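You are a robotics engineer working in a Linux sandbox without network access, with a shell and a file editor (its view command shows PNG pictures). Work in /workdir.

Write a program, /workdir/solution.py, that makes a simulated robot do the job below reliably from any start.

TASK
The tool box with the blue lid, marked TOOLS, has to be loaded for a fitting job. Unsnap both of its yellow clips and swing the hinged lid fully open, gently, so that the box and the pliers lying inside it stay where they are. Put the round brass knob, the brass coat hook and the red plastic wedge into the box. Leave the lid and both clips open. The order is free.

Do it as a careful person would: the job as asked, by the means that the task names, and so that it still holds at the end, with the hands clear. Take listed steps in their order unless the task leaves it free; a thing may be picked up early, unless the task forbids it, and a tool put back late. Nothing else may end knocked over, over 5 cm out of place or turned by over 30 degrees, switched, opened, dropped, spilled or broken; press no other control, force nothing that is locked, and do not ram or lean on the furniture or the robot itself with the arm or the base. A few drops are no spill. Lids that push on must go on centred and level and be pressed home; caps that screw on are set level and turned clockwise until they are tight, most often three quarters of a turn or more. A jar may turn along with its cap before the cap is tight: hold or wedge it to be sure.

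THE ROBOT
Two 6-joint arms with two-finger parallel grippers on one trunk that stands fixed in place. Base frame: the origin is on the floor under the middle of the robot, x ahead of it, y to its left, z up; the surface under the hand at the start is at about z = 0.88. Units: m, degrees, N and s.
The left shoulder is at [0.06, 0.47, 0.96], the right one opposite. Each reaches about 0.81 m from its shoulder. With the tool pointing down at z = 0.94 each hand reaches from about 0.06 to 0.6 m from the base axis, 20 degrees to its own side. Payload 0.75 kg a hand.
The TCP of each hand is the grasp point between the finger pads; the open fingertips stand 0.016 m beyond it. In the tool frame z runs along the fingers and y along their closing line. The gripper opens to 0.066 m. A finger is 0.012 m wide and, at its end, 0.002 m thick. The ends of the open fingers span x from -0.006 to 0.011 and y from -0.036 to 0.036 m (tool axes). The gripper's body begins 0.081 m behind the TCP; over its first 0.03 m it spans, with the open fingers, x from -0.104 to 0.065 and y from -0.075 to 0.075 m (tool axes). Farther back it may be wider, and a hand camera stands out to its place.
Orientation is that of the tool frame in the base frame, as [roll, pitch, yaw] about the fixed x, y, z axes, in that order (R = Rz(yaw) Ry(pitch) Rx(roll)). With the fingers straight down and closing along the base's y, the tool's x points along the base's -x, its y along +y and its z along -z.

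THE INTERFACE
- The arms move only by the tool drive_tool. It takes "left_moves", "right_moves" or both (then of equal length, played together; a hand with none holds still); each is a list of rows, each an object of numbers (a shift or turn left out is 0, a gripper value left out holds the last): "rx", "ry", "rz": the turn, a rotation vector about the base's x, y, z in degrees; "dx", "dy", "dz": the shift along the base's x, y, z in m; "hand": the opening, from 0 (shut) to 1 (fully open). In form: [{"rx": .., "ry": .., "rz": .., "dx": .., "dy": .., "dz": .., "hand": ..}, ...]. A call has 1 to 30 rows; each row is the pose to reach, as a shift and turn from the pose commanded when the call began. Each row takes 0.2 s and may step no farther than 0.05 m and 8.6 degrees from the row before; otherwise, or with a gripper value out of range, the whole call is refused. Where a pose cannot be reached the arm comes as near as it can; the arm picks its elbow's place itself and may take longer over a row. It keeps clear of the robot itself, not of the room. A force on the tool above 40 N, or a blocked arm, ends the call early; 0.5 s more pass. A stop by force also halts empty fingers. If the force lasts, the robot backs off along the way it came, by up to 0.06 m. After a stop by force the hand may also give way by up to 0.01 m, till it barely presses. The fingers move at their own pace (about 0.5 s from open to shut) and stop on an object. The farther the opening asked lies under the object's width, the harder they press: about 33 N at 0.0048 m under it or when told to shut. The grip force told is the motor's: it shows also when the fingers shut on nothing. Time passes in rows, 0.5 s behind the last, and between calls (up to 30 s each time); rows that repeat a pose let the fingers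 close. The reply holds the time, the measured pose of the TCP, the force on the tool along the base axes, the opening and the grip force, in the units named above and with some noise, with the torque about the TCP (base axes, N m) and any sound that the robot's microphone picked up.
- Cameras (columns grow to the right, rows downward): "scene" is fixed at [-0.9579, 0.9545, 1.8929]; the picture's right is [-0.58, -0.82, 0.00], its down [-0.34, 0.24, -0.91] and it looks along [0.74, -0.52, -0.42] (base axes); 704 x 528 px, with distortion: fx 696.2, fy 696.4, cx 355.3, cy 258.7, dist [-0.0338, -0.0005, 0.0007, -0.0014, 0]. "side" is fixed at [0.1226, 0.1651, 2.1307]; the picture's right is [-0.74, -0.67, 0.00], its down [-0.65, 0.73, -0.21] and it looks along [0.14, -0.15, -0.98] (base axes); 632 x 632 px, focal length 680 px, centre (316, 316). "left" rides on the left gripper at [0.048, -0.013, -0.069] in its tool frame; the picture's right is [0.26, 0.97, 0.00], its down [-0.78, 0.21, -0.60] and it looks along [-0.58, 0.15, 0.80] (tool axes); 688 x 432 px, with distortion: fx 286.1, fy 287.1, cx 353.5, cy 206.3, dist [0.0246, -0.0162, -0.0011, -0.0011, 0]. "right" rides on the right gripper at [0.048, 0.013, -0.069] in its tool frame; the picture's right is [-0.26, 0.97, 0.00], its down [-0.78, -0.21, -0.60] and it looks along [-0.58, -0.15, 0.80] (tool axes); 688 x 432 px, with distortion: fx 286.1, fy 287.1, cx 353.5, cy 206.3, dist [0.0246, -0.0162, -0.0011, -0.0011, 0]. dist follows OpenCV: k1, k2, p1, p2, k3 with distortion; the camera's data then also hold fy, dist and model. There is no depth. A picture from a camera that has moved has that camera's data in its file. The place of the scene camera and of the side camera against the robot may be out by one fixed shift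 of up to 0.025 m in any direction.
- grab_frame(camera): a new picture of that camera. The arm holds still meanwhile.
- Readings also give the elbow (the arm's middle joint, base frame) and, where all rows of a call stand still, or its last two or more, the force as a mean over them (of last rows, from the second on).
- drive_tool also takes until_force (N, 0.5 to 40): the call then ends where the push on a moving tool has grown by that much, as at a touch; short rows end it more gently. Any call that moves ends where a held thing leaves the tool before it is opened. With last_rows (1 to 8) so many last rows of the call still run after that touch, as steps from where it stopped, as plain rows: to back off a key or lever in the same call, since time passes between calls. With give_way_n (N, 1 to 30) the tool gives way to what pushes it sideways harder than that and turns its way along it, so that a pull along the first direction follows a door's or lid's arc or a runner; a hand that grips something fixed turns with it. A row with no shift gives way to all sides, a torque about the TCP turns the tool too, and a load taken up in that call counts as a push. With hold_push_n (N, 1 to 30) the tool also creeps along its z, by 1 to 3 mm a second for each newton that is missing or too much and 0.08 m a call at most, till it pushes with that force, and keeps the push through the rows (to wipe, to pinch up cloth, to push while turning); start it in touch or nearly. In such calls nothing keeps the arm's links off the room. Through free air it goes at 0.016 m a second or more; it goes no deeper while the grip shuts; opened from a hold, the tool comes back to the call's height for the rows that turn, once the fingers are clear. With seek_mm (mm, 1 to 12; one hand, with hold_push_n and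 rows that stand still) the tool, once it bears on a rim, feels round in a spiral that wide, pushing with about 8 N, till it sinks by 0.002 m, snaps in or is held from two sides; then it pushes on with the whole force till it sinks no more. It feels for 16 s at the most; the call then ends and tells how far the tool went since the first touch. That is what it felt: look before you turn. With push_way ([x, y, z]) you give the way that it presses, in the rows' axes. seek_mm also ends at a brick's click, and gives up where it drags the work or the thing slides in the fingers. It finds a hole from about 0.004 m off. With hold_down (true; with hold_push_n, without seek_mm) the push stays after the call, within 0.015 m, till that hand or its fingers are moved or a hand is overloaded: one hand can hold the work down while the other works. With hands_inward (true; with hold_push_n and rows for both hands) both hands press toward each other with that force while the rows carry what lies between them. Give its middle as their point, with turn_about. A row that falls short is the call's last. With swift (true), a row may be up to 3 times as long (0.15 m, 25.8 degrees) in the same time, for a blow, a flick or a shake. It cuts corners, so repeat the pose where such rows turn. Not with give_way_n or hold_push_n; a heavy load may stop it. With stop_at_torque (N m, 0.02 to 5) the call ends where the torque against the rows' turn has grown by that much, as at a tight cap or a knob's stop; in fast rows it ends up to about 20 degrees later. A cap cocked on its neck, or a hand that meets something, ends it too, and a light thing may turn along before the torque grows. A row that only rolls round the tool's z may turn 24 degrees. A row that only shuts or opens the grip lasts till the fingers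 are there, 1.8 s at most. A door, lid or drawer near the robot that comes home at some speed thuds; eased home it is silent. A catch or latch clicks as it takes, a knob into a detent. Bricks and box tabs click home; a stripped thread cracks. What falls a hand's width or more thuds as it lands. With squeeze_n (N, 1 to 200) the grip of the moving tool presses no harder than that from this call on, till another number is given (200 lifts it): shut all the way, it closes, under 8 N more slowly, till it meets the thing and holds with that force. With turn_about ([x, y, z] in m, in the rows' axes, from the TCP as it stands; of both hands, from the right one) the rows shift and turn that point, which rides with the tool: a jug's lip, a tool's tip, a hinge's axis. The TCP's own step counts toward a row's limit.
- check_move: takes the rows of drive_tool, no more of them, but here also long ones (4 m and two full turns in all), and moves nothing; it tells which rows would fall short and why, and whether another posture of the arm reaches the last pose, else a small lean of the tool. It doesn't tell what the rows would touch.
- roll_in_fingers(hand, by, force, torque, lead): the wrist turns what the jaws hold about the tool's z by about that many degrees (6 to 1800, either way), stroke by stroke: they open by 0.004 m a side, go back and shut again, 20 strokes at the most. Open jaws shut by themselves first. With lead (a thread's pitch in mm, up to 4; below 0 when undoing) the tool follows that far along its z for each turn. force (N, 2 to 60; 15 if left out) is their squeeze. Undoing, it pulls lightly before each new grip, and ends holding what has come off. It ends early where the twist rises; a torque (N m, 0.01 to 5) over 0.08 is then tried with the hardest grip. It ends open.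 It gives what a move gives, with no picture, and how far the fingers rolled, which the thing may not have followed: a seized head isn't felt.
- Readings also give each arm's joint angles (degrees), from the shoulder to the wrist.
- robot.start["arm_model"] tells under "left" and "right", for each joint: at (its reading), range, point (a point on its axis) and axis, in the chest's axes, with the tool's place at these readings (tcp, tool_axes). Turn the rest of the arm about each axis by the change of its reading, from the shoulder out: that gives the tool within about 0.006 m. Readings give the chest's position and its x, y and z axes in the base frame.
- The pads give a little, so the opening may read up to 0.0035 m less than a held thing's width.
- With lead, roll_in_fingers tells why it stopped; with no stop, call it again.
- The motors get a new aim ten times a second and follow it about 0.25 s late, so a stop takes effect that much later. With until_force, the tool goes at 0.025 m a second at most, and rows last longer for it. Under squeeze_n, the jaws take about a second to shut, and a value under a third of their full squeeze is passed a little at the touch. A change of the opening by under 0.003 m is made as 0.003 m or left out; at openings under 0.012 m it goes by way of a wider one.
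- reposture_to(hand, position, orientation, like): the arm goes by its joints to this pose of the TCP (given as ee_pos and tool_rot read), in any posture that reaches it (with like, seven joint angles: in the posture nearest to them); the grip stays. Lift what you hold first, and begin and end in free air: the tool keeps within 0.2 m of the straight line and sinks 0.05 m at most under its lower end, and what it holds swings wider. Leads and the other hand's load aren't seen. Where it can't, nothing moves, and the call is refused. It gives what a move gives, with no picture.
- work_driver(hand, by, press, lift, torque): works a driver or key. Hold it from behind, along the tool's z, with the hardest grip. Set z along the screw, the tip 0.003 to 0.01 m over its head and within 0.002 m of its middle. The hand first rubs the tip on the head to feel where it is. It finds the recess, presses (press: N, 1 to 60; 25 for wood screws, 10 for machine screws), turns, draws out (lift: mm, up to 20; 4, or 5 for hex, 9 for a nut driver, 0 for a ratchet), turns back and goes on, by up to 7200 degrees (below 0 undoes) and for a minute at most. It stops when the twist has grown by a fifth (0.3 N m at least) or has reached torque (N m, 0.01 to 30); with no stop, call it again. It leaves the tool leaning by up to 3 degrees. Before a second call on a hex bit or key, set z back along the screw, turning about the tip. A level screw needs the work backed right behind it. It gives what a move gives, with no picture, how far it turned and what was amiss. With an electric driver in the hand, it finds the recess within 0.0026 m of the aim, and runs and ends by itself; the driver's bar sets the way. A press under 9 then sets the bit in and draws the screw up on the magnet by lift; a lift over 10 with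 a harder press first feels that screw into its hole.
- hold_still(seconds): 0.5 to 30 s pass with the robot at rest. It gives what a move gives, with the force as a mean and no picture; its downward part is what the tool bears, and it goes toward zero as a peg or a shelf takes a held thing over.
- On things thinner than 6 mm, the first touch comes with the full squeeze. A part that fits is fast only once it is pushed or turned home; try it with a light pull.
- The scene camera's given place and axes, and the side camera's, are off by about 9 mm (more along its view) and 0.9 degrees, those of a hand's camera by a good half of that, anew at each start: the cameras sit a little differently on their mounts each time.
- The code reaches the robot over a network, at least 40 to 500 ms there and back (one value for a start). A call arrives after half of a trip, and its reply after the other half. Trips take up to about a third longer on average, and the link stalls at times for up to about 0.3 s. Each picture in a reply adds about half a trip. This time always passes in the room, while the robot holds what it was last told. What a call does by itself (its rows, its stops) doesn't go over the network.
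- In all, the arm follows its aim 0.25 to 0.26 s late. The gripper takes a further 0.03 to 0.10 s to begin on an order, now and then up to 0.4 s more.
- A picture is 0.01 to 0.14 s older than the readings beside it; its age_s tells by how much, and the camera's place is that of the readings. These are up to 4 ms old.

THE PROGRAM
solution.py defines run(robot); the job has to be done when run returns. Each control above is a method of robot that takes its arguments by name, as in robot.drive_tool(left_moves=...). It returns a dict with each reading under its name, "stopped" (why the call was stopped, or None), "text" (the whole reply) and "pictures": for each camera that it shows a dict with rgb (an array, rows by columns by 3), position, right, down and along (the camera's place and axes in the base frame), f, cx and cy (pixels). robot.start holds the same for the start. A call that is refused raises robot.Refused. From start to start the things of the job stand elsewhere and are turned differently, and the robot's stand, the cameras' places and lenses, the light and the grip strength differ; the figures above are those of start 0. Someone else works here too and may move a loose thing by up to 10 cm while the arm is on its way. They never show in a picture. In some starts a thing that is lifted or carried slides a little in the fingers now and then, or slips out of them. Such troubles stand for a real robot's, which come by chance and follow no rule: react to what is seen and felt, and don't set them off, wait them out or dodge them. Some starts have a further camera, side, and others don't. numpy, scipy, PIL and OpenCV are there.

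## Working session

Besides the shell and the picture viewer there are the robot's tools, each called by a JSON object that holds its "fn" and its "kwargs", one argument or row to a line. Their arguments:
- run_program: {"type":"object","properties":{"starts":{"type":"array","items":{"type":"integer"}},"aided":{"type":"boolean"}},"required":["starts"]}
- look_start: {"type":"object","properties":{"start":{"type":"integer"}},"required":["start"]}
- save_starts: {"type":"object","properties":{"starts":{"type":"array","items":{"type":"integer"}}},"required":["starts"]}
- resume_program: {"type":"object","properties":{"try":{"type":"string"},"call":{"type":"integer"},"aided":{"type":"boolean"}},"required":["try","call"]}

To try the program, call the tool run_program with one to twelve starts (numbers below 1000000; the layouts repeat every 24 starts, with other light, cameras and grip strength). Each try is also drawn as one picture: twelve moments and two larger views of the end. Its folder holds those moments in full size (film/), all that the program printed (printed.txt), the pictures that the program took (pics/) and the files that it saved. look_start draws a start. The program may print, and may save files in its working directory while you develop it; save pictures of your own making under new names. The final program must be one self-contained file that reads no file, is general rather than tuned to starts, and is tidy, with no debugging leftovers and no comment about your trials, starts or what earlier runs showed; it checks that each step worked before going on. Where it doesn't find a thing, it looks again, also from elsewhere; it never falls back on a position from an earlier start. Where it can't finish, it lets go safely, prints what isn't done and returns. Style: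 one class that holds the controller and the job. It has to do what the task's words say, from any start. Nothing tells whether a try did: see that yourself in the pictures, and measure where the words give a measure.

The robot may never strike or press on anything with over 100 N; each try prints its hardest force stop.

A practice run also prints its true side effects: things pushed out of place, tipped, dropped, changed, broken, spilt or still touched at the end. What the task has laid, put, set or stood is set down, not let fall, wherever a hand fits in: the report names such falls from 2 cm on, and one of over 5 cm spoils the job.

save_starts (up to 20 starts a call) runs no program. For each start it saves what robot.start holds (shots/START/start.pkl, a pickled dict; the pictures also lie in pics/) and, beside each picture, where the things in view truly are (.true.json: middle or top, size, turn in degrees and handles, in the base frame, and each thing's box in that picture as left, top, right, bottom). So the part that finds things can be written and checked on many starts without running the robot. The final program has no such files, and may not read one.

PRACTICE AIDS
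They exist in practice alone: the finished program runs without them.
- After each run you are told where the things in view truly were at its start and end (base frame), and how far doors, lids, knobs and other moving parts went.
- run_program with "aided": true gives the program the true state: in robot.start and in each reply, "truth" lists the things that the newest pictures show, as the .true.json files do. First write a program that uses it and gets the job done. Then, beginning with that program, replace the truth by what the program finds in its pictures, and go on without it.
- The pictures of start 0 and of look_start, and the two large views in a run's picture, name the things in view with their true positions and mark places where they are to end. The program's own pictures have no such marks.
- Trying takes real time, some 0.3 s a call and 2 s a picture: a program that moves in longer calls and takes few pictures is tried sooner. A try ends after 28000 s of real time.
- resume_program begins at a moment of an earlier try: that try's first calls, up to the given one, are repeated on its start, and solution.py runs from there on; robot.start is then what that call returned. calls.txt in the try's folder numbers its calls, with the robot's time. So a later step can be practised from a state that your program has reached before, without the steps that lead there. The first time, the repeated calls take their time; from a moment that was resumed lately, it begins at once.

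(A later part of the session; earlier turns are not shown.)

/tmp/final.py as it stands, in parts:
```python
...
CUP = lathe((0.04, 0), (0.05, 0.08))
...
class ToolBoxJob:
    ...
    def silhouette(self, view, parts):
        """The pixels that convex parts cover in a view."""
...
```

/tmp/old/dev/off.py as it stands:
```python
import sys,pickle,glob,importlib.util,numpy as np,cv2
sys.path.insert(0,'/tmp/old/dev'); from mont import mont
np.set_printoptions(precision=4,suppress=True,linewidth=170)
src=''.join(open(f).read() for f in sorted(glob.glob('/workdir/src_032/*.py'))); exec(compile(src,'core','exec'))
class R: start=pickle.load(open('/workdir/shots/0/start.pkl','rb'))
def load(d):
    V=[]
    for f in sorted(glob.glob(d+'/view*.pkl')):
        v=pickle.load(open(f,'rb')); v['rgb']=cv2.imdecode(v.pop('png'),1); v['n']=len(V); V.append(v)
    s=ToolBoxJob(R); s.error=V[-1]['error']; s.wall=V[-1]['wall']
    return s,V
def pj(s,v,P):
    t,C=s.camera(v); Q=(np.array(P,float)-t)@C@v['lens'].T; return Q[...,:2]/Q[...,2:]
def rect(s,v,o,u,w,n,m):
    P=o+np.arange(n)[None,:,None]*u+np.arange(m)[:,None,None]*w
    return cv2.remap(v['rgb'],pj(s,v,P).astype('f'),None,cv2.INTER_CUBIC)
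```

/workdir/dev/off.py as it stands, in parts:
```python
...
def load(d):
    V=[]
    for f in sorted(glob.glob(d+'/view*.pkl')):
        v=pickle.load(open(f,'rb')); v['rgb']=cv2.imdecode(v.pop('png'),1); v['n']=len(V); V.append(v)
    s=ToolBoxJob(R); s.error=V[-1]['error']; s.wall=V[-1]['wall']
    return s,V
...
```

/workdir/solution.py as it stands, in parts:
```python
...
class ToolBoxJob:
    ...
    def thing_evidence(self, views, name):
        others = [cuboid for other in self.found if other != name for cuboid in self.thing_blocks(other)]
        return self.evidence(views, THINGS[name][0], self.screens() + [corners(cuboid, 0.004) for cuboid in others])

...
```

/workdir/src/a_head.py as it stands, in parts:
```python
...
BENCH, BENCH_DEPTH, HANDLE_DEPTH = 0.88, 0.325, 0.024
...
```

```bash
cd /workdir; diff -r src src_032; cat dev/tk.py; cat dev/lg.py; cat dev/off.py; ls runs | tail -30
```

```text
diff -r src/a_head.py src_032/a_head.py
22,23d21
< # How far the fingertips are sent past a surface that they are to rest on, as its height is not known exactly.
< DIP = 0.009
33,34d30
< # With the elbow straighter than this, the joints' friction shows as large forces and errors of height.
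< STRETCHED = 55 * DEG
diff -r src/b_arm.py src_032/b_arm.py
241,246d240
<     def touch_down(self, hand, tcp, axes):
<         """Feels for the surface that is about under the fingertips, and eases off till they barely press on it."""
<         with contextlib.suppress(RuntimeError):
<             self.slide(hand, tcp - DIP * Z, axes, step=0.003)
<         self.slide(hand, np.r_[tcp[:2], self.pose(hand)[0][2] - 0.002], axes, step=0.005)
< 
diff -r src/e_plan.py src_032/e_plan.py
26d25
<         cost += 6 * price(1 - self.inverse(hand, points[:, 0], axes @ tools)[:, 2] / STRETCHED)
29c28
<                  "load": loads[i], "touch": press or tips < 0.005} for i in np.argsort(cost) if cost[i] < BARRED]
---
>                  "load": loads[i]} for i in np.argsort(cost) if cost[i] < BARRED]
diff -r src/f_job.py src_032/f_job.py
112c112
<         """Comes down on a thing, watching it, and grasps it or presses on it; returns how far above plan it did."""
---
>         """Comes down on a thing, watching it, and grasps it or presses on it."""
122,132c122,128
<                 break
<         tcp, tool = self.hold_pose(name, hold)
<         self.slide(hand, tcp, tool, step=0.006)
<         if hold["touch"]:
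<             self.touch_down(hand, tcp, tool)
<         if hold["width"]:
<             if abs(self.grip(hand, 0) - hold["width"]) > 0.006:
<                 raise RuntimeError(f"the {name} was not grasped well")
<             self.held = name, hold
<             self.load[hand] = np.c_[hold["load"], np.full(len(hold["load"]), 0.001)]
<         return self.pose(hand)[0][2] - tcp[2]
---
>                 self.slide(hand, *self.hold_pose(name, hold), step=0.008)
>                 return
>         self.slide(hand, *self.hold_pose(name, hold), step=0.006)
>         if abs(self.grip(hand, 0) - hold["width"]) > 0.006:
>             raise RuntimeError(f"the {name} was not grasped well")
>         self.held = name, hold
>         self.load[hand] = np.c_[hold["load"], np.full(len(hold["load"]), 0.001)]
152,153c148,149
<         rise = self.take(name, hold) + (0.012 if hold["width"] else -0.006)
<         tcps = plan["tcps"] + self.hold_pose(name, hold)[0] - plan["tcps"][0] + rise * Z
---
>         self.take(name, hold)
>         tcps = plan["tcps"] + self.hold_pose(name, hold)[0] - plan["tcps"][0] + Z * (0.012 if hold["width"] else -0.006)
165c161
<         bottom = tcps[0] + self.take(name, hold) * Z
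---
>         self.take(name, hold)
172c168
<         near = bottom + 0.3 * (tcps[1] - tcps[0])
---
>         near = tcps[0] + 0.3 * (tcps[1] - tcps[0])
176c172
<             self.slide(hand, bottom, tools[0], step=0.005)
---
>             self.slide(hand, tcps[0], tools[0], step=0.005)
import sys,re
for d in sys.argv[1:]:
    L=open(d+'/log.txt').read().split('\n'); print('==',d)
    for i,l in enumerate(L):
        if re.match(r"\s*[\d.]+ take \[",l) or ('stopped in' in l and ' mv ' in l):
            for x in L[max(i-4,0):i+1]:
                if ' mv ' in x or x is l:
                    x=re.sub(r' +',' ',x); x=re.sub(r' box \[.*','',x); print(x[:150])
            print()
import sys,re
f=open(sys.argv[1]+'/log.txt').read().split('\n'); t0=float(sys.argv[2]) if len(sys.argv)>2 else 0; t1=float(sys.argv[3]) if len(sys.argv)>3 else 1e9
mv=len(sys.argv)>4
for l in f:
    m=re.match(r'\s*([\d.]+) +(.*)',l)
    if not m or not t0<=float(m[1])<=t1: continue
    s=m[2]
    if s.startswith(('view','calibrate')) or (s.startswith('mv') and not mv): continue
    n=re.search(r"\['(....)",s)
    if ' box [' in s:
        head,rest=s.split(' box [',1)
        if n and n[1] in('wedg','coat','knob','plie'):
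            k=re.search(n[1]+r' \d \[.*?\] (\[.*?\])?',rest); s=head+' '+(k[0] if k else '')
        else: s=head+' ['+re.split(' (?:wedg|coat|knob|plie)',rest)[0]
    print(m[1],re.sub(r' +',' ',s).replace('array','').replace('[ ','['))
import sys,pickle,glob,importlib.util,numpy as np,cv2
sys.path.insert(0,'/workdir/dev'); from mont import mont
np.set_printoptions(precision=4,suppress=True,linewidth=170)
src=''.join(open(f).read() for f in sorted(glob.glob('/workdir/src/*.py'))); exec(compile(src,'core','exec'))
class R: start=pickle.load(open('/workdir/shots/0/start.pkl','rb'))
def load(d):
    V=[]
    for f in sorted(glob.glob(d+'/view*.pkl')):
        v=pickle.load(open(f,'rb')); v['rgb']=cv2.imdecode(v.pop('png'),1); v['n']=len(V); V.append(v)
    s=ToolBoxJob(R); s.error=V[-1]['error']; s.wall=V[-1]['wall']
    return s,V
def pj(s,v,P):
    t,C=s.camera(v); Q=(np.array(P,float)-t)@C@v['lens'].T; return Q[...,:2]/Q[...,2:]
def rect(s,v,o,u,w,n,m):
    P=o+np.arange(n)[None,:,None]*u+np.arange(m)[:,None,None]*w
    return cv2.remap(v['rgb'],pj(s,v,P).astype('f'),None,cv2.INTER_CUBIC)
030_start738
030_start740
030_start742
030_start743
031_start731
032_start960
032_start963
032_start968
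032_start969
032_start970
032_start971
032_start972
032_start973
032_start976
032_start979
032_start981
032_start994
033_start970
033_start971
033_start972
033_start979
033_start994
034_start970
034_start972
034_start979
034_start994
035_start971
035_start972
035_start979
035_start994
```

```bash
cd /workdir; python3 dev/tk.py runs/035_start971 runs/035_start972 runs/035_start979 runs/035_start994 | cut -c1-140
```

```text
== runs/035_start971
 164.4 mv l take [0.3326 0.2394 0.8964] err [ 1.2 0.2 -0.1] F [3.7, -2.4, 14.3] w 0.0659 q [-40, 5, 117, 0, 53, -1] 
 165.8 mv l take [0.3329 0.239 0.8964] err [ 1.6 -0.1 9. ] F [-0.2, 3.4, 32.0] w 0.0656 q [-40, 5, 117, 0, 52, 0] 
 167.4 mv l take [0.3338 0.2386 0.8974] err [ 2.5 -0.5 3. ] F [1.7, -0.3, -0.2] w 0.0659 q [-40, 5, 117, 0, 52, -1] 
 168.9 mv l take [0.3336 0.2383 0.8977] err [ 2.3 -0.9 3.3] F [-3.0, 2.3, 1.0] w 0.0456 q [-40, 5, 117, 0, 53, -1] 
 168.9 take ['coat hook']

 170.3 mv l put_in [0.3291 0.2413 0.9382] err [ 0.8 -0.4 -3.1] F [0.3, 1.3, -9.6] w 0.0456 q [-40, 0, 114, 0, 61, -1] 
 174.6 mv l put_in [0.3824 0.0041 1.1013] err [-2.7 -1.9 -0.2] F [-11.0, 22.4, -13.9] w 0.0456 q [-62, 27, 49, 19, 79, 26] 
 175.3 mv l put_in [0.3851 0.0061 1.1016] err [0.1 0.1 0.1] F [-13.0, 22.8, -13.3] w 0.0456 q [-62, 27, 48, 19, 80, 26] 
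 177.9 mv l put_in [0.4134 0.012 1.0106] err [0. 0. 0.] F [-6.1, 8.3, -3.8] w 0.0 q [-57, 47, 28, 15, 97, 35] ['heard: thud', 'stopped in ro

 213.7 mv l take [0.4649 0.3521 0.941 ] err [ 1.8 -1.2 0.5] F [1.7, -2.3, 5.7] w 0.0659 q [-18, 7, 106, 4, 52, -14] 
 214.4 mv l take [0.4641 0.3529 0.9396] err [ 1. -0.4 -0.8] F [3.1, -0.8, 5.3] w 0.0659 q [-18, 7, 106, 4, 52, -14] 
 214.4 take ['coat hook'] RAISED RuntimeError('the coat hook is no longer where it was')

 394.4 mv r take [ 0.3046 -0.5099 0.9126] err [-0.2 -0.7 -0.3] F [-0.3, 0.9, 9.1] w 0.0659 q [-19, -30, 153, 25, 32, -44] 
 395.9 mv r take [ 0.3136 -0.5099 0.8994] err [-0.3 -1.6 2. ] F [-12.9, -3.1, 23.2] w 0.0656 q [-19, -25, 154, 29, 26, -49] 
 397.3 mv r take [ 0.3145 -0.5097 0.8997] err [0. 0. 0.] F [-3.9, -4.7, 6.5] w 0.0659 q [-19, -26, 154, 30, 26, -51] ['stops so far: 1, the 

 395.9 mv r take [ 0.3136 -0.5099 0.8994] err [-0.3 -1.6 2. ] F [-12.9, -3.1, 23.2] w 0.0656 q [-19, -25, 154, 29, 26, -49] 
 397.3 mv r take [ 0.3145 -0.5097 0.8997] err [0. 0. 0.] F [-3.9, -4.7, 6.5] w 0.0659 q [-19, -26, 154, 30, 26, -51] ['stops so far: 1, the 
 398.2 mv r take [ 0.3143 -0.5096 0.8994] err [ 0.4 -1.3 1.7] F [-20.2, 0.1, 8.1] w 0.0656 q [-18, -25, 154, 28, 26, -47] ['stops so far: 1,
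 399.7 mv r take [ 0.3153 -0.5074 0.8993] err [1.4 0.9 1.6] F [-12.1, 3.8, 7.3] w 0.041 q [-18, -25, 153, 28, 27, -47] ['stops so far: 1, th
 399.7 take ['wedge']

 439.9 mv r take [ 0.2751 -0.3802 0.9089] err [-0.6 -0.1 0.1] F [1.6, -1.1, 7.7] w 0.0659 q [15, -19, 141, 11, 54, 115] ['stops so far: 1, t
 441.1 mv r take [ 0.275 -0.3799 0.9084] err [-0.7 0.2 -0.4] F [0.8, -2.0, 8.7] w 0.0151 q [15, -19, 141, 11, 54, 115] ['stops so far: 1, th
 441.1 take ['knob']

== runs/035_start972
 172.6 mv l take [0.4172 0.289 0.8973] err [-0.9 0.5 0.9] F [1.0, -1.8, 5.9] w 0.0661 q [-29, 16, 101, 5, 65, 68] 
 173.8 mv l take [0.4175 0.29 0.8922] err [-0.7 1.4 4.8] F [4.8, -3.3, 19.8] w 0.0661 q [-29, 16, 102, 5, 64, 68] 
 175.1 mv l take [0.4174 0.2898 0.8923] err [-0.8 1.2 2.1] F [1.1, -0.6, 4.7] w 0.0661 q [-29, 16, 102, 5, 64, 68] 
 176.7 mv l take [0.4179 0.2894 0.8922] err [-0.3 0.8 2. ] F [-1.5, 1.7, -0.1] w 0.0459 q [-29, 16, 102, 5, 64, 68] 
 176.7 take ['coat hook']

 217.0 mv r take [ 0.3795 -0.4926 0.8973] err [0.1 0.7 0. ] F [2.3, 0.8, 6.6] w 0.0661 q [-1, 7, 115, -5, 67, -25] 
 218.4 mv r take [ 0.3797 -0.4926 0.8897] err [0.2 0.8 1.4] F [6.0, 1.2, 16.5] w 0.0661 q [-1, 7, 115, -5, 66, -25] 
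 219.2 mv r take [ 0.3798 -0.4926 0.8896] err [0.3 0.8 1.9] F [7.1, 1.4, 17.6] w 0.0661 q [-1, 8, 115, -5, 66, -25] 
 220.8 mv r take [ 0.3779 -0.4893 0.8895] err [-1.6 4.1 1.8] F [0.7, 4.6, 15.8] w 0.0412 q [-1, 7, 116, -4, 66, -25] 
 220.8 take ['wedge']

 258.9 mv r take [ 0.301 -0.4109 0.9099] err [-0.3 1.6 0.8] F [1.5, -1.5, 7.8] w 0.0661 q [-2, -11, 136, 23, 61, -110] 
 260.1 mv r take [ 0.3012 -0.4105 0.9089] err [-0.1 2. -0.2] F [-0.9, -3.3, 8.7] w 0.0165 q [-2, -11, 136, 23, 60, -111] 
 260.1 take ['knob']

== runs/035_start979
 187.4 mv l take [0.4546 0.2001 0.9411] err [-1.9 -1.2 0.7] F [8.1, -2.7, -5.2] w 0.0 q [-21, 19, 95, -39, 60, 89] 
 189.9 mv l take [0.4534 0.1753 0.915 ] err [-1.4 -2.1 11.4] F [2.2, 0.7, 6.6] w 0.0 q [-24, 22, 96, -41, 54, 90] 
 191.4 mv l take [0.4534 0.1742 0.907 ] err [-1.5 -3.2 12.4] F [2.7, 0.6, 6.9] w 0.0 q [-24, 23, 96, -42, 54, 91] 
 193.2 mv l take [0.4535 0.175 0.9083] err [-1.4 -2.4 3.4] F [-1.5, -0.3, -8.6] w 0.0 q [-24, 23, 96, -41, 54, 90] 
 193.2 take ['coat hook']

 227.3 mv l take [0.4562 0.2024 0.9401] err [ 1.7 1.2 -0.3] F [-15.3, 5.8, -1.2] w 0.0 q [-21, 19, 95, -38, 60, 89] 
 229.8 mv l take [0.4549 0.1773 0.9053] err [0.2 0.3 1.8] F [-6.7, 6.2, 8.3] w 0.0 q [-24, 23, 95, -41, 54, 90] 
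 231.3 mv l take [0.4579 0.1748 0.9042] err [ 3.1 -2.2 9.6] F [1.4, 2.9, 15.7] w 0.0 q [-24, 23, 96, -42, 53, 91] 
 233.2 mv l take [0.457 0.1753 0.9051] err [ 2.3 -1.7 3. ] F [-2.9, 1.8, -0.4] w 0.0 q [-24, 23, 95, -41, 54, 90] 
 233.2 take ['coat hook']

 283.1 mv l take [0.3268 0.1275 0.8969] err [-1.6 2.5 1.3] F [-0.7, -2.8, 6.9] w 0.0661 q [-70, 16, 114, 59, 52, -112] 
 284.6 mv l take [0.327 0.1274 0.8966] err [-1.5 2.4 10.1] F [-8.9, 3.5, 20.3] w 0.0661 q [-70, 16, 114, 60, 52, -113] 
 286.2 mv l take [0.3271 0.1263 0.8975] err [-1.4 1.3 2.9] F [-1.7, 7.6, -3.4] w 0.0661 q [-70, 16, 114, 59, 52, -112] 
 287.8 mv l take [0.3272 0.1258 0.898 ] err [-1.3 0.9 3.4] F [-0.2, 2.5, -0.3] w 0.0457 q [-70, 16, 114, 59, 52, -112] 
 287.8 take ['coat hook']

 332.4 mv r take [0.332 0.1694 0.8981] err [-1.3 1.6 3.2] F [-8.5, -36.2, 1.5] w 0.0661 q [77, 61, 34, -46, 59, 68] 
 334.1 mv r take [0.3323 0.1701 0.8975] err [-0.9 2.3 11.6] F [1.3, 23.9, 14.0] w 0.0659 q [77, 62, 34, -47, 59, 69] 
 336.0 mv r take [0.3321 0.1693 0.8979] err [-1.2 1.5 2.4] F [-4.0, -18.4, -4.1] w 0.0659 q [77, 61, 33, -46, 59, 68] 
 337.6 mv r take [0.3334 0.1686 0.8978] err [0.1 0.8 2.3] F [7.0, 29.8, 1.0] w 0.0457 q [77, 61, 33, -46, 59, 68] 
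 337.6 take ['coat hook']

 390.2 mv r take [ 0.4903 -0.4602 0.8984] err [-1.2 -1.6 1.5] F [3.8, -1.3, 5.8] w 0.0657 q [0, 18, 98, 4, 61, 130] 
 391.5 mv r take [ 0.4911 -0.4602 0.8954] err [-0.4 -1.6 7.5] F [8.0, -1.6, 18.9] w 0.0661 q [0, 18, 98, 4, 61, 129] 
 393.2 mv r take [ 0.4921 -0.4599 0.8965] err [ 0.6 -1.3 3.1] F [-7.1, 0.8, -4.2] w 0.0657 q [0, 18, 98, 4, 61, 129] 
 394.8 mv r take [ 0.4929 -0.4603 0.8977] err [ 1.4 -1.7 4.3] F [-9.3, -0.3, 0.5] w 0.0409 q [0, 18, 97, 4, 61, 129] 
 394.8 take ['wedge']

 442.3 mv r take [ 0.3471 -0.4022 0.9098] err [-0.2 -1.1 1. ] F [3.0, -0.6, 7.2] w 0.0659 q [7, -5, 127, 12, 57, 96] 
 443.6 mv r take [ 0.3463 -0.4017 0.9083] err [-1. -0.6 -0.5] F [-3.3, -0.7, 4.5] w 0.0148 q [7, -5, 127, 12, 57, 96] 
 443.6 take ['knob']

== runs/035_start994
 211.2 mv r take [0.3407 0.1049 0.8969] err [1.2 0.4 0.4] F [-8.8, -24.5, 0.2] w 0.0659 q [71, 47, 54, -30, 56, -122] 
 213.0 mv r take [0.342 0.105 0.8955] err [2.4 0.5 7.9] F [0.2, 7.0, 12.7] w 0.0659 q [71, 47, 55, -31, 56, -121] 
 215.1 mv r take [0.3402 0.1061 0.8961] err [0.6 1.6 2.6] F [-5.0, -17.0, -3.5] w 0.0659 q [71, 47, 54, -30, 56, -122] 
 216.8 mv r take [0.34 0.1066 0.8963] err [0.4 2.1 2.8] F [-3.7, -10.8, 0.0] w 0.0456 q [71, 47, 54, -29, 56, -122] 
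 216.8 take ['coat hook']

 269.0 mv r take [ 0.5599 -0.6218 0.9451] err [-0.2 -1.2 -0.7] F [-0.9, 1.7, 3.2] w 0.0 q [-20, 18, 94, 13, 41, 155] 
 271.4 mv r take [ 0.5812 -0.62 0.91 ] err [0.7 0.3 3.1] F [-15.5, 3.9, 4.0] w 0.0 q [-19, 23, 92, 14, 36, 154] 
 273.5 mv r take [ 0.5839 -0.621 0.9093] err [ 3.4 -0.6 11.4] F [2.8, -1.1, 14.4] w 0.0 q [-19, 24, 92, 14, 34, 153] 
 275.4 mv r take [ 0.5827 -0.6206 0.9101] err [ 2.2 -0.3 2.9] F [-6.1, 1.5, -4.4] w 0.0 q [-19, 23, 92, 13, 35, 154] 
 275.4 take ['wedge']

 310.0 mv r take [ 0.5251 -0.5892 0.9003] err [0.8 0.1 3.8] F [3.4, -1.3, 13.2] w 0.0659 q [-14, 28, 80, 0, 71, -90] 
 311.4 mv r take [ 0.5254 -0.5893 0.9001] err [ 1.1 -0. 12.6] F [7.4, -1.7, 24.4] w 0.0659 q [-14, 28, 81, 0, 71, -90] 
 313.4 mv r take [ 0.5264 -0.5894 0.9027] err [ 2.2 -0.1 4.6] F [-13.8, 3.1, -4.1] w 0.0657 q [-14, 28, 80, 0, 71, -90] 
 315.2 mv r take [ 0.5268 -0.589 0.9031] err [2.6 0.3 5. ] F [-8.5, 1.0, 0.4] w 0.0409 q [-14, 28, 80, 0, 71, -90] 
 315.2 take ['wedge']

 361.9 mv r take [ 0.4419 -0.5312 0.9084] err [-0.2 0.8 -0.7] F [2.8, -1.5, 7.3] w 0.0659 q [-22, 12, 108, 28, 64, -107] 
 363.3 mv r take [ 0.4429 -0.5287 0.9104] err [0.8 3.3 1.4] F [-0.4, -0.9, 10.4] w 0.0135 q [-22, 12, 108, 29, 64, -107] 
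 363.3 take ['knob']
```

```bash
cd /workdir; ls runs/035_start971 | grep -v view; cat runs/035_start971/printed.txt; python3 dev/lg.py runs/035_start971 160 400 | cut -c1-170 | head -70
```

```text
calls.txt
film
film.png
log.txt
pics
printed.txt
solution.py
Trying again, as a move was stopped in row 7 (left hand): the held thing left the tool; the commanded pose is now the measured one.
Trying again, as the coat hook is no longer where it was.
Trouble with the coat hook: the coat hook was not found.
The box is open and loaded.
160.7 track ['left', 'coat hook'] True ('coat hook', 0, 0.91, 5895) [0.409 -0.103 0. ] [0, -3, 0] ang [89, 89, 100] [90.0, 90.0, 100.0]
162.9 track ['left', 'coat hook'] True ('coat hook', 0, 0.94, 8952) [0.409 -0.103 0. ] [0, -3, 0] ang [89, 89, 100] [90.0, 90.0, 100.0]
168.9 take ['coat hook'] coat 0 [0.324 0.241] [1, -9, 0]
177.9 put_in ['coat hook'] RAISED RuntimeError('a move was stopped in row 7 (left hand): the held thing left the tool; the commanded pose is now the measured one')
181.7 let_go [] [0.409 -0.103 0. ] [0, -3, 0] ang [89, 89, 100] [90.0, 90.0, 100.0]
185.1 MOVED coat hook [0.323, 0.25, 0.887] [0.358, 0.06, 0.892] tilt 0
192.5 find_box [] True [0.4065 -0.1033 -0.0039]
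192.5 inspect_box [] [0.407 -0.103 -0.004] [-2, -3, 0] ang [89, 89, 100] [90.0, 90.0, 100.0]
199.8 recognise ['coat hook'] 0 ('coat hook', 0, 0.85, 918) 
199.8 locate ['coat hook'] coat 0 [0.469 0.35 ] [111, 290, -32]
199.8 landing ['coat hook'] price 1.72 left hold 0.13 tilt -15 w 0.045 [0.445 0.021 0.912] 4.0s
199.8 landing ['coat hook'] price 1.67 left hold 0.13 tilt -15 w 0.045 [0.444 0.021 0.912] 4.2s
214.4 track ['left', 'coat hook'] False ('coat hook', 0, -0.99, 2630) [0.407 -0.103 -0.004] [-2, -3, 0] ang [89, 89, 100] [90.0, 90.0, 100.0]
214.4 take ['coat hook'] RAISED RuntimeError('the coat hook is no longer where it was')
214.4 put_in ['coat hook'] RAISED RuntimeError('the coat hook is no longer where it was')
217.2 let_go [] [0.407 -0.103 -0.004] [-2, -3, 0] ang [89, 89, 100] [90.0, 90.0, 100.0]
229.2 find_box [] True [0.406 -0.1043 -0.0105]
229.2 inspect_box [] [0.406 -0.104 -0.01 ] [-3, -4, -1] ang [89, 89, 100] [90.0, 90.0, 100.0]
235.9 recognise ['coat hook'] 1 ('coat hook', 0, 0.01, 1) 
237.9 recognise ['coat hook'] 3 ('coat hook', 0, 0.0, 0) 
241.5 recognise ['coat hook'] 3 ('coat hook', 0, 0.0, 0) 
248.7 recognise ['coat hook'] 1 ('coat hook', 0, 0.67, 137) 
254.4 recognise ['coat hook'] 2 ('coat hook', 0, 0.0, 0) 
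260.4 recognise ['coat hook'] 2 ('coat hook', 0, 0.0, 0) 
264.0 recognise ['coat hook'] 3 ('coat hook', 0, 0.89, 83) 
272.8 recognise ['coat hook'] 3 ('coat hook', 0, 0.0, 0) 
275.9 recognise ['coat hook'] 3 ('coat hook', 2, 0.0, 0) 
282.4 recognise ['coat hook'] 3 ('knob', 1, -0.42, 1162) 
285.1 recognise ['coat hook'] 3 ('coat hook', 0, 0.0, 0) 
290.8 recognise ['coat hook'] 0 ('coat hook', 0, 0.0, 0) 
293.0 recognise ['coat hook'] 2 ('coat hook', 0, 0.0, 0) 
296.5 recognise ['coat hook'] 3 ('coat hook', 0, 0.41, 3) 
300.9 recognise ['coat hook'] 2 ('coat hook', 0, 0.5, 2) 
304.3 recognise ['coat hook'] 0 ('coat hook', 0, 0.5, 2) 
307.9 recognise ['coat hook'] 0 ('coat hook', 0, 0.5, 2) 
309.8 recognise ['coat hook'] 1 ('coat hook', 0, 0.75, 891) 
315.2 recognise ['coat hook'] 2 ('coat hook', 1, 0.11, 46) 
324.8 recognise ['coat hook'] 2 ('coat hook', 0, 0.65, 71) 
326.9 recognise ['coat hook'] 1 ('coat hook', 0, 0.95, 922) 
332.5 recognise ['coat hook'] 2 ('coat hook', 0, 0.6, 408) 
335.0 recognise ['coat hook'] 0 ('coat hook', 0, 0.6, 408) 
336.8 recognise ['coat hook'] 3 ('coat hook', 2, 0.41, 993) 
340.1 recognise ['coat hook'] 0 ('coat hook', 2, 0.41, 993) 
343.0 recognise ['coat hook'] 2 ('coat hook', 0, 0.0, 0) 
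345.4 recognise ['coat hook'] 1 ('coat hook', 0, 0.77, 42) 
348.1 recognise ['coat hook'] 0 ('coat hook', 0, 0.77, 42) 
350.0 recognise ['coat hook'] 0 ('coat hook', 0, 0.77, 42) 
352.0 recognise ['coat hook'] 0 ('coat hook', 0, 0.77, 42) 
354.0 recognise ['coat hook'] 1 ('knob', 1, -0.7, 572) 
354.0 locate ['coat hook'] RAISED RuntimeError('the coat hook was not found')
354.0 stow ['coat hook'] RAISED RuntimeError('the coat hook was not found')
357.2 let_go [] [0.406 -0.104 -0.01 ] [-3, -4, -1] ang [89, 89, 100] [90.0, 90.0, 100.0]
362.7 recognise ['coat hook'] 1 ('coat hook', 0, 0.86, 317) 
370.8 recognise ['coat hook'] 0 ('coat hook', 0, 0.79, 926) 
370.8 locate ['coat hook'] coat 0 [0.362 0.05 ] [4, -10, 2]
370.8 stow ['coat hook'] coat 0 [0.362 0.05 ] [4, -10, 2]
376.7 recognise ['wedge'] 0 ('wedge', 0, 0.95, 8965) 
376.7 locate ['wedge'] wedg 0 [0.332 -0.506] [-6, -1, -1]
376.7 landing ['wedge'] price 1.78 right hold 0.65 tilt -30 w 0.042 [0.424 0.021 0.915] 5.5s
376.7 landing ['wedge'] price 1.79 right hold 0.65 tilt -30 w 0.042 [0.424 0.021 0.915] 6.6s
392.2 track ['right', 'wedge'] True ('wedge', 0, 0.97, 10523) [0.406 -0.104 -0.01 ] [-3, -4, -1] ang [89, 89, 100] [90.0, 90.0, 100.0]
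394.4 track ['right', 'wedge'] True ('wedge', 0, 0.96, 13928) [0.406 -0.104 -0.01 ] [-3, -4, -1] ang [89, 89, 100] [90.0, 90.0, 100.0]
399.7 take ['wedge'] wedg 0 [0.332 -0.506] [-6, -1, 0]
```

```bash
cd /workdir; tail -3 runs/035_start971/calls.txt | cut -c1-200; grep -n "left the tool" runs/035_start971/calls.txt | cut -c1-200; printf 'def run(robot):\n    pass\n' > solution.py
```

```text
252 462.4 s drive_tool
253 462.5 s grab_frame
254 466.5 s drive_tool
```

```bash
cd /workdir; cat solution.py | head; ls runs | tail -3
```

```text
def run(robot):
    pass
035_start972
035_start979
035_start994
```

{"fn": "resume_program", "kwargs": {
  "try": "035_start971",
  "call": 254
}}

```text
start 971: the program ran to its end; ended at 467 s after 0 calls; force stops 1, the hardest at 48 N; side effects: none; picture: runs/036_start971/film.png
truly, at the start (base frame, m): tool box left latch middle [0.291, 0.021, 1.006], turned to 0.0 degrees (shut 0.0, open 90.0); tool box right latch middle [0.291, -0.219, 1.006], turned to 0.0 degrees (shut 0.0, open 90.0); tool box lid middle [0.408, -0.099, 1.048], turned to -0.0 degrees (shut 0.0, open 100.0); cabinet knob middle [0.281, -0.378, 0.892], turned -134.0 degrees; tool box middle [0.41, -0.099, 0.96], turned -90.0 degrees; coat hook middle [0.323, 0.25, 0.887], turned 140.0 degrees; levelling wedge middle [0.338, -0.505, 0.887], turned 7.0 degrees; screw cup middle [0.37, 0.461, 0.92], turned -90.0 degrees; parts cup middle [0.37, -0.61, 0.92], turned -90.0 degrees; large angle bracket middle [0.635, -0.415, 1.102], turned 9.0 degrees; large angle bracket middle [0.633, -0.451, 1.102], turned -172.0 degrees; small wire connector drawer middle [0.667, 0.428, 1.202], slid to 0.0 (shut 0.0, open 0.111); small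 metric fluted dowel drawer middle [0.667, 0.428, 1.1], slid to 0.0 (shut 0.0, open 0.111); tiny wire connector drawer middle [0.667, 0.524, 1.202], slid to 0.0 (shut 0.0, open 0.111); large angle bracket drawer middle [0.667, -0.432, 1.1], slid to 0.0 (shut 0.0, open 0.111); tiny metric fluted dowel drawer middle [0.667, 0.524, 1.1], slid to 0.0 (shut 0.0, open 0.111)
truly, at the end (base frame, m): tool box left latch middle [0.289, 0.025, 1.0], turned to 90.0 degrees (shut 0.0, open 90.0); tool box right latch middle [0.291, -0.227, 1.0], turned to 90.0 degrees (shut 0.0, open 90.0); tool box lid middle [0.539, -0.099, 1.143], turned to 100.0 degrees (shut 0.0, open 100.0); cabinet knob middle [0.413, -0.227, 0.897], turned 86.0 degrees; tool box middle [0.409, -0.1, 0.96], turned -90.0 degrees; coat hook middle [0.358, 0.06, 0.892], turned -154.0 degrees; levelling wedge middle [0.433, 0.034, 0.892], turned 29.0 degrees; pliers middle [0.401, -0.101, 0.893], turned -90.0 degrees; screw cup middle [0.37, 0.461, 0.92], turned -90.0 degrees; parts cup middle [0.37, -0.61, 0.92], turned -90.0 degrees; large angle bracket middle [0.635, -0.415, 1.102], turned 9.0 degrees; large angle bracket middle [0.633, -0.451, 1.102], turned -172.0 degrees; large angle bracket drawer middle [0.667, -0.432, 1.1], slid to 0.0 (shut 0.0, open 0.111); small metric wire connector drawer middle [0.667, -0.528, 1.1], slid to 0.0 (shut 0.0, open 0.111); large metric shelf pin middle [0.618, -0.425, 0.959], turned 95.0 degrees; small wire connector drawer middle [0.667, 0.428, 1.202], slid to 0.0 (shut 0.0, open 0.111)
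truly, parts that move: tool box left latch turns from 0 (shut) to 90 (open) degrees: 0 at the start, 0 to 90 on the way, 90 at the end; tool box right latch turns from 0 (shut) to 90 (open) degrees: 0 at the start, 0 to 90 on the way, 90 at the end; tool box lid turns from 0 (shut) to 100 (open) degrees: -0 at the start, -0 to 100 on the way, 100 at the end; small wire connector drawer slides from 0 (shut) to 111 (open) mm: 0 at the start, 0 to 0 on the way, 0 at the end; small metric fluted dowel drawer slides from 0 (shut) to 111 (open) mm: 0 at the start, 0 to 0 on the way, 0 at the end; tiny wire connector drawer slides from 0 (shut) to 111 (open) mm: 0 at the start, 0 to 0 on the way, 0 at the end; large angle bracket drawer slides from 0 (shut) to 111 (open) mm: 0 at the start, 0 to 0 on the way, 0 at the end; tiny metric fluted dowel drawer slides from 0 (shut) to 111 (open) mm: 0 at the start, 0 to 0 on the way, 0 at the end
```

```bash
cd /workdir; cp final_032.py solution.py; cat > dev/gl.py <<'E'
from off import *
s,V=load('/workdir/runs/035_start971'); s.white=V[-1]['white']; print(s.white)
v=V[34]; s.box=v['box']; s.lid=v['lid']; s.clips=v['clips']; s.cups=v['cups']; s.found={}
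m=s.thing_evidence([v],'coat hook')[0][1]
p=v['rgb'][m>0.3]; print(v['hand'],len(p),np.percentile(p,[5,25,50,75,95],axis=0))
out=np.hstack([v['rgb'],np.dstack([(m*127+128).astype('uint8')]*3)])
cv2.imwrite('/workdir/m.png',out[...,::-1])
E
cd dev; python3 gl.py; cat p1.py | head -20
```

```text
{'left': array([ 0.0165, -0.1011], dtype=float32), 'right': array([ 0.001 , -0.0487], dtype=float32)}
left 8777 [[ 60.  43.  15.]
 [253. 234. 157.]
 [255. 245. 169.]
 [255. 250. 175.]
 [255. 254. 182.]]
from off import *
import time
DS=['runs/009_start4','runs/010_start8','runs/010_start10','runs/011_start20','runs/011_start34','runs/011_start37']
NM={'wedge':'levelling wedge','coat hook':'coat hook','knob':'cabinet knob'}
def tp(T,n): return np.r_[T[n]['centre'][:2],(T[n]['yaw']+90*(n=='tool box'))*DEG]
def df(a,b): d=np.array(a)-b; return np.r_[d[:2]*1000,(d[2]/DEG+180)%360-180].round(1)
if __name__=='__main__':
  for d in DS:
    s,V=load(d); S=V[:20]; T=V[19]['truth']; t=time.time(); s.balance(S); ok=s.find_box(S); print(d,s.white,ok,np.round(s.report,2),df(s.box,tp(T,'tool box')),round(time.time()-t,1))
    t=time.time(); s.find_cups(S); print(' cups',[(c-T[n]['centre'][:2]).round(3) for c,n in zip(s.cups,('parts cup','screw cup'))],round(time.time()-t,1))
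    for col in('red','brass'):
        t=time.time(); M=s.evidence(S,col,s.screens())
        for spot in s.peaks(M,BENCH+0.008,0.04,5):
            m=[x for x in M if s.tally([x],[KNOB[1]+[*spot,BENCH]])[1]>10]
            print('  ',col,spot,len(m),end=' ')
            for n in THINGS:
                if THINGS[n][0]==col:
                    F=s.fit_thing(m,n,spot); v,r,p=max(F,key=lambda f:f[0]); print(n,[int(f[0]) for f in F],round(s.agreement(m,s.thing_parts(n,r,p)),2),df(p,tp(T,NM[n])),end=' ')
            print(round(time.time()-t,1))
```

View /workdir/m.png

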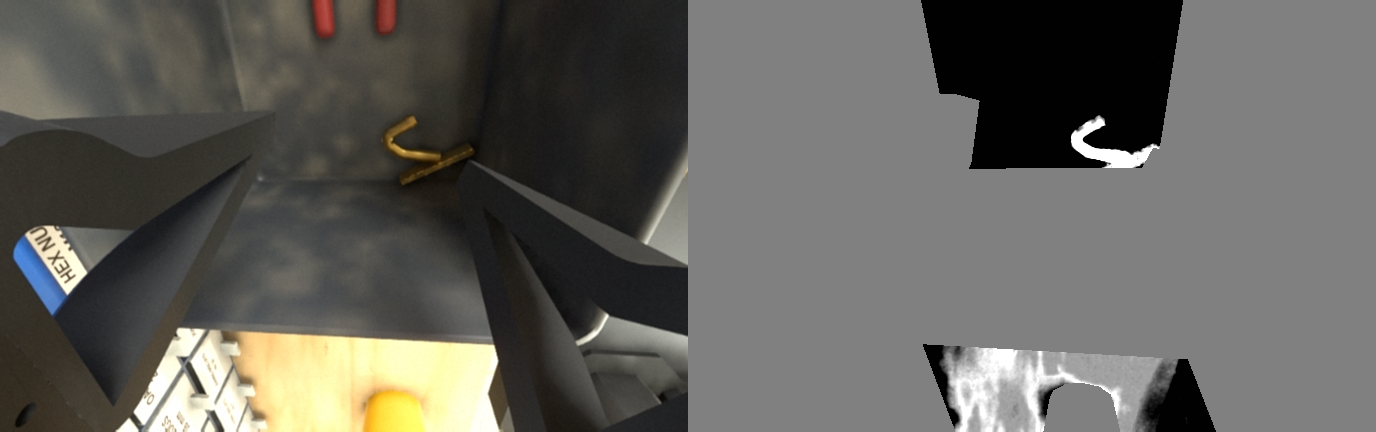

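```bash
cd /workdir/dev; cat > gl.py <<'E'
from off import *
import multiprocessing as mp
def glare(v,k):
    g=((v['rgb'][...,0]>248)&(v['rgb'][...,1]>200)).astype('uint8')
    return cv2.morphologyEx(g,cv2.MORPH_OPEN,np.ones((k,k)))>0
def one(d):
    out=[]
    try: s,V=load(d); s.white=V[-1]['white']
    except Exception as e: return out
    for v in V[20:]:
        if v['tag'] not in('locate','track') or 'cups' not in v: continue
        s.box=v['box']; s.lid=v['lid']; s.clips=v['clips']; s.cups=v['cups']; s.found={}
        try: m=s.thing_evidence([v],'coat hook')[0][1]
        except Exception: continue
        near=np.zeros(m.shape,bool); 
        for n in('coat hook','cabinet knob'):
            if n in v['truth']:
                c=v['truth'][n]['centre']; mk=s.silhouette(v,[CUP[0]*[.9,.9,.35]+[c[0],c[1],BENCH]])>0; near|=mk
                pos=mk&(m>0.3)
                if pos.sum()>300: out.append(('T',n,d[-12:],v['n'],int(pos.sum()),[round(float(glare(v,k)[pos].mean()),2) for k in(15,25,35)]))
        pos=~near&(m>0.3)
        if pos.sum()>1500 and len(v['truth']): out.append(('F','',d[-12:],v['n'],int(pos.sum()),[round(float(glare(v,k)[pos].mean()),2) for k in(15,25,35)]))
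    return out
ds=[d for d in sorted(glob.glob('/workdir/runs/0*')) if glob.glob(d+'/view025.pkl') and d.split('/')[-1][:3]>='012']
print(len(ds))
with mp.Pool(4) as p: R_=sum(p.map(one,ds),[])
T=[r for r in R_ if r[0]=='T']; F=[r for r in R_ if r[0]=='F']
print(len(T),'true;',sum(r[5][1]>0.03 for r in T),'touched')
for r in sorted(T,key=lambda r:-r[5][1])[:10]: print(r)
print(len(F),'false')
for r in sorted(F,key=lambda r:-r[4])[:20]: print(r)
E
timeout 550 python3 gl.py
```

```text
79
770 true; 4 touched
('T', 'cabinet knob', '035_start979', 42, 2413, [0.95, 0.76, 0.6])
('T', 'cabinet knob', '034_start979', 42, 1148, [0.97, 0.73, 0.0])
('T', 'cabinet knob', '035_start971', 61, 3229, [0.8, 0.68, 0.61])
('T', 'cabinet knob', '/019_start42', 59, 3912, [0.24, 0.16, 0.0])
('T', 'coat hook', 's/012_start1', 21, 2941, [0.0, 0.0, 0.0])
('T', 'cabinet knob', 's/012_start1', 22, 1553, [0.0, 0.0, 0.0])
('T', 'cabinet knob', 's/012_start4', 20, 2746, [0.0, 0.0, 0.0])
('T', 'cabinet knob', 's/012_start4', 21, 3105, [0.0, 0.0, 0.0])
('T', 'cabinet knob', 's/012_start4', 23, 1379, [0.0, 0.0, 0.0])
('T', 'cabinet knob', 's/012_start4', 24, 1993, [0.0, 0.0, 0.0])
14 false
('F', '', '035_start971', 34, 7332, [1.0, 1.0, 1.0])
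('F', '', '033_start979', 60, 4295, [0.91, 0.11, 0.0])
('F', '', '/019_start45', 52, 3519, [0.0, 0.0, 0.0])
('F', '', '/019_start46', 49, 3058, [0.0, 0.0, 0.0])
('F', '', '/019_start46', 50, 2384, [0.0, 0.0, 0.0])
('F', '', '034_start994', 31, 1928, [0.0, 0.0, 0.0])
('F', '', '/019_start46', 52, 1898, [0.0, 0.0, 0.0])
('F', '', '035_start979', 42, 1831, [0.87, 0.56, 0.13])
('F', '', '034_start979', 43, 1783, [0.51, 0.02, 0.0])
('F', '', '033_start994', 41, 1686, [0.0, 0.0, 0.0])
('F', '', '035_start971', 61, 1673, [1.0, 1.0, 0.99])
('F', '', '/017_start16', 34, 1655, [0.0, 0.0, 0.0])
('F', '', 's/017_start0', 67, 1591, [0.0, 0.0, 0.0])
('F', '', '/017_start16', 43, 1542, [0.0, 0.0, 0.0])
```

```bash
cd /workdir/dev; cat > gl2.py <<'E'
from off import *
rows=[]
for d,n in(('035_start979',42),('035_start971',61),('019_start42',59),('033_start979',60)):
    s,V=load('/workdir/runs/'+d); s.white=V[-1]['white']; v=V[n]; s.box=v['box']; s.lid=v['lid']; s.clips=v['clips']; s.cups=v['cups']; s.found={}
    m=s.thing_evidence([v],'coat hook')[0][1]; m2=m.copy()
    g=((v['rgb'][...,0]>248)&(v['rgb'][...,1]>200)).astype('uint8')
    m2[cv2.morphologyEx(g,cv2.MORPH_OPEN,np.ones((15,15)))>0]=-1
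    rows.append(cv2.resize(np.hstack([v['rgb']]+[np.dstack([(x*127+128).astype('uint8')]*3) for x in(m,m2)]),None,fx=.6,fy=.6,interpolation=cv2.INTER_AREA))
cv2.imwrite('/workdir/m.png',np.vstack(rows)[...,::-1])
E
python3 gl2.py
```

```text
(no output)
```

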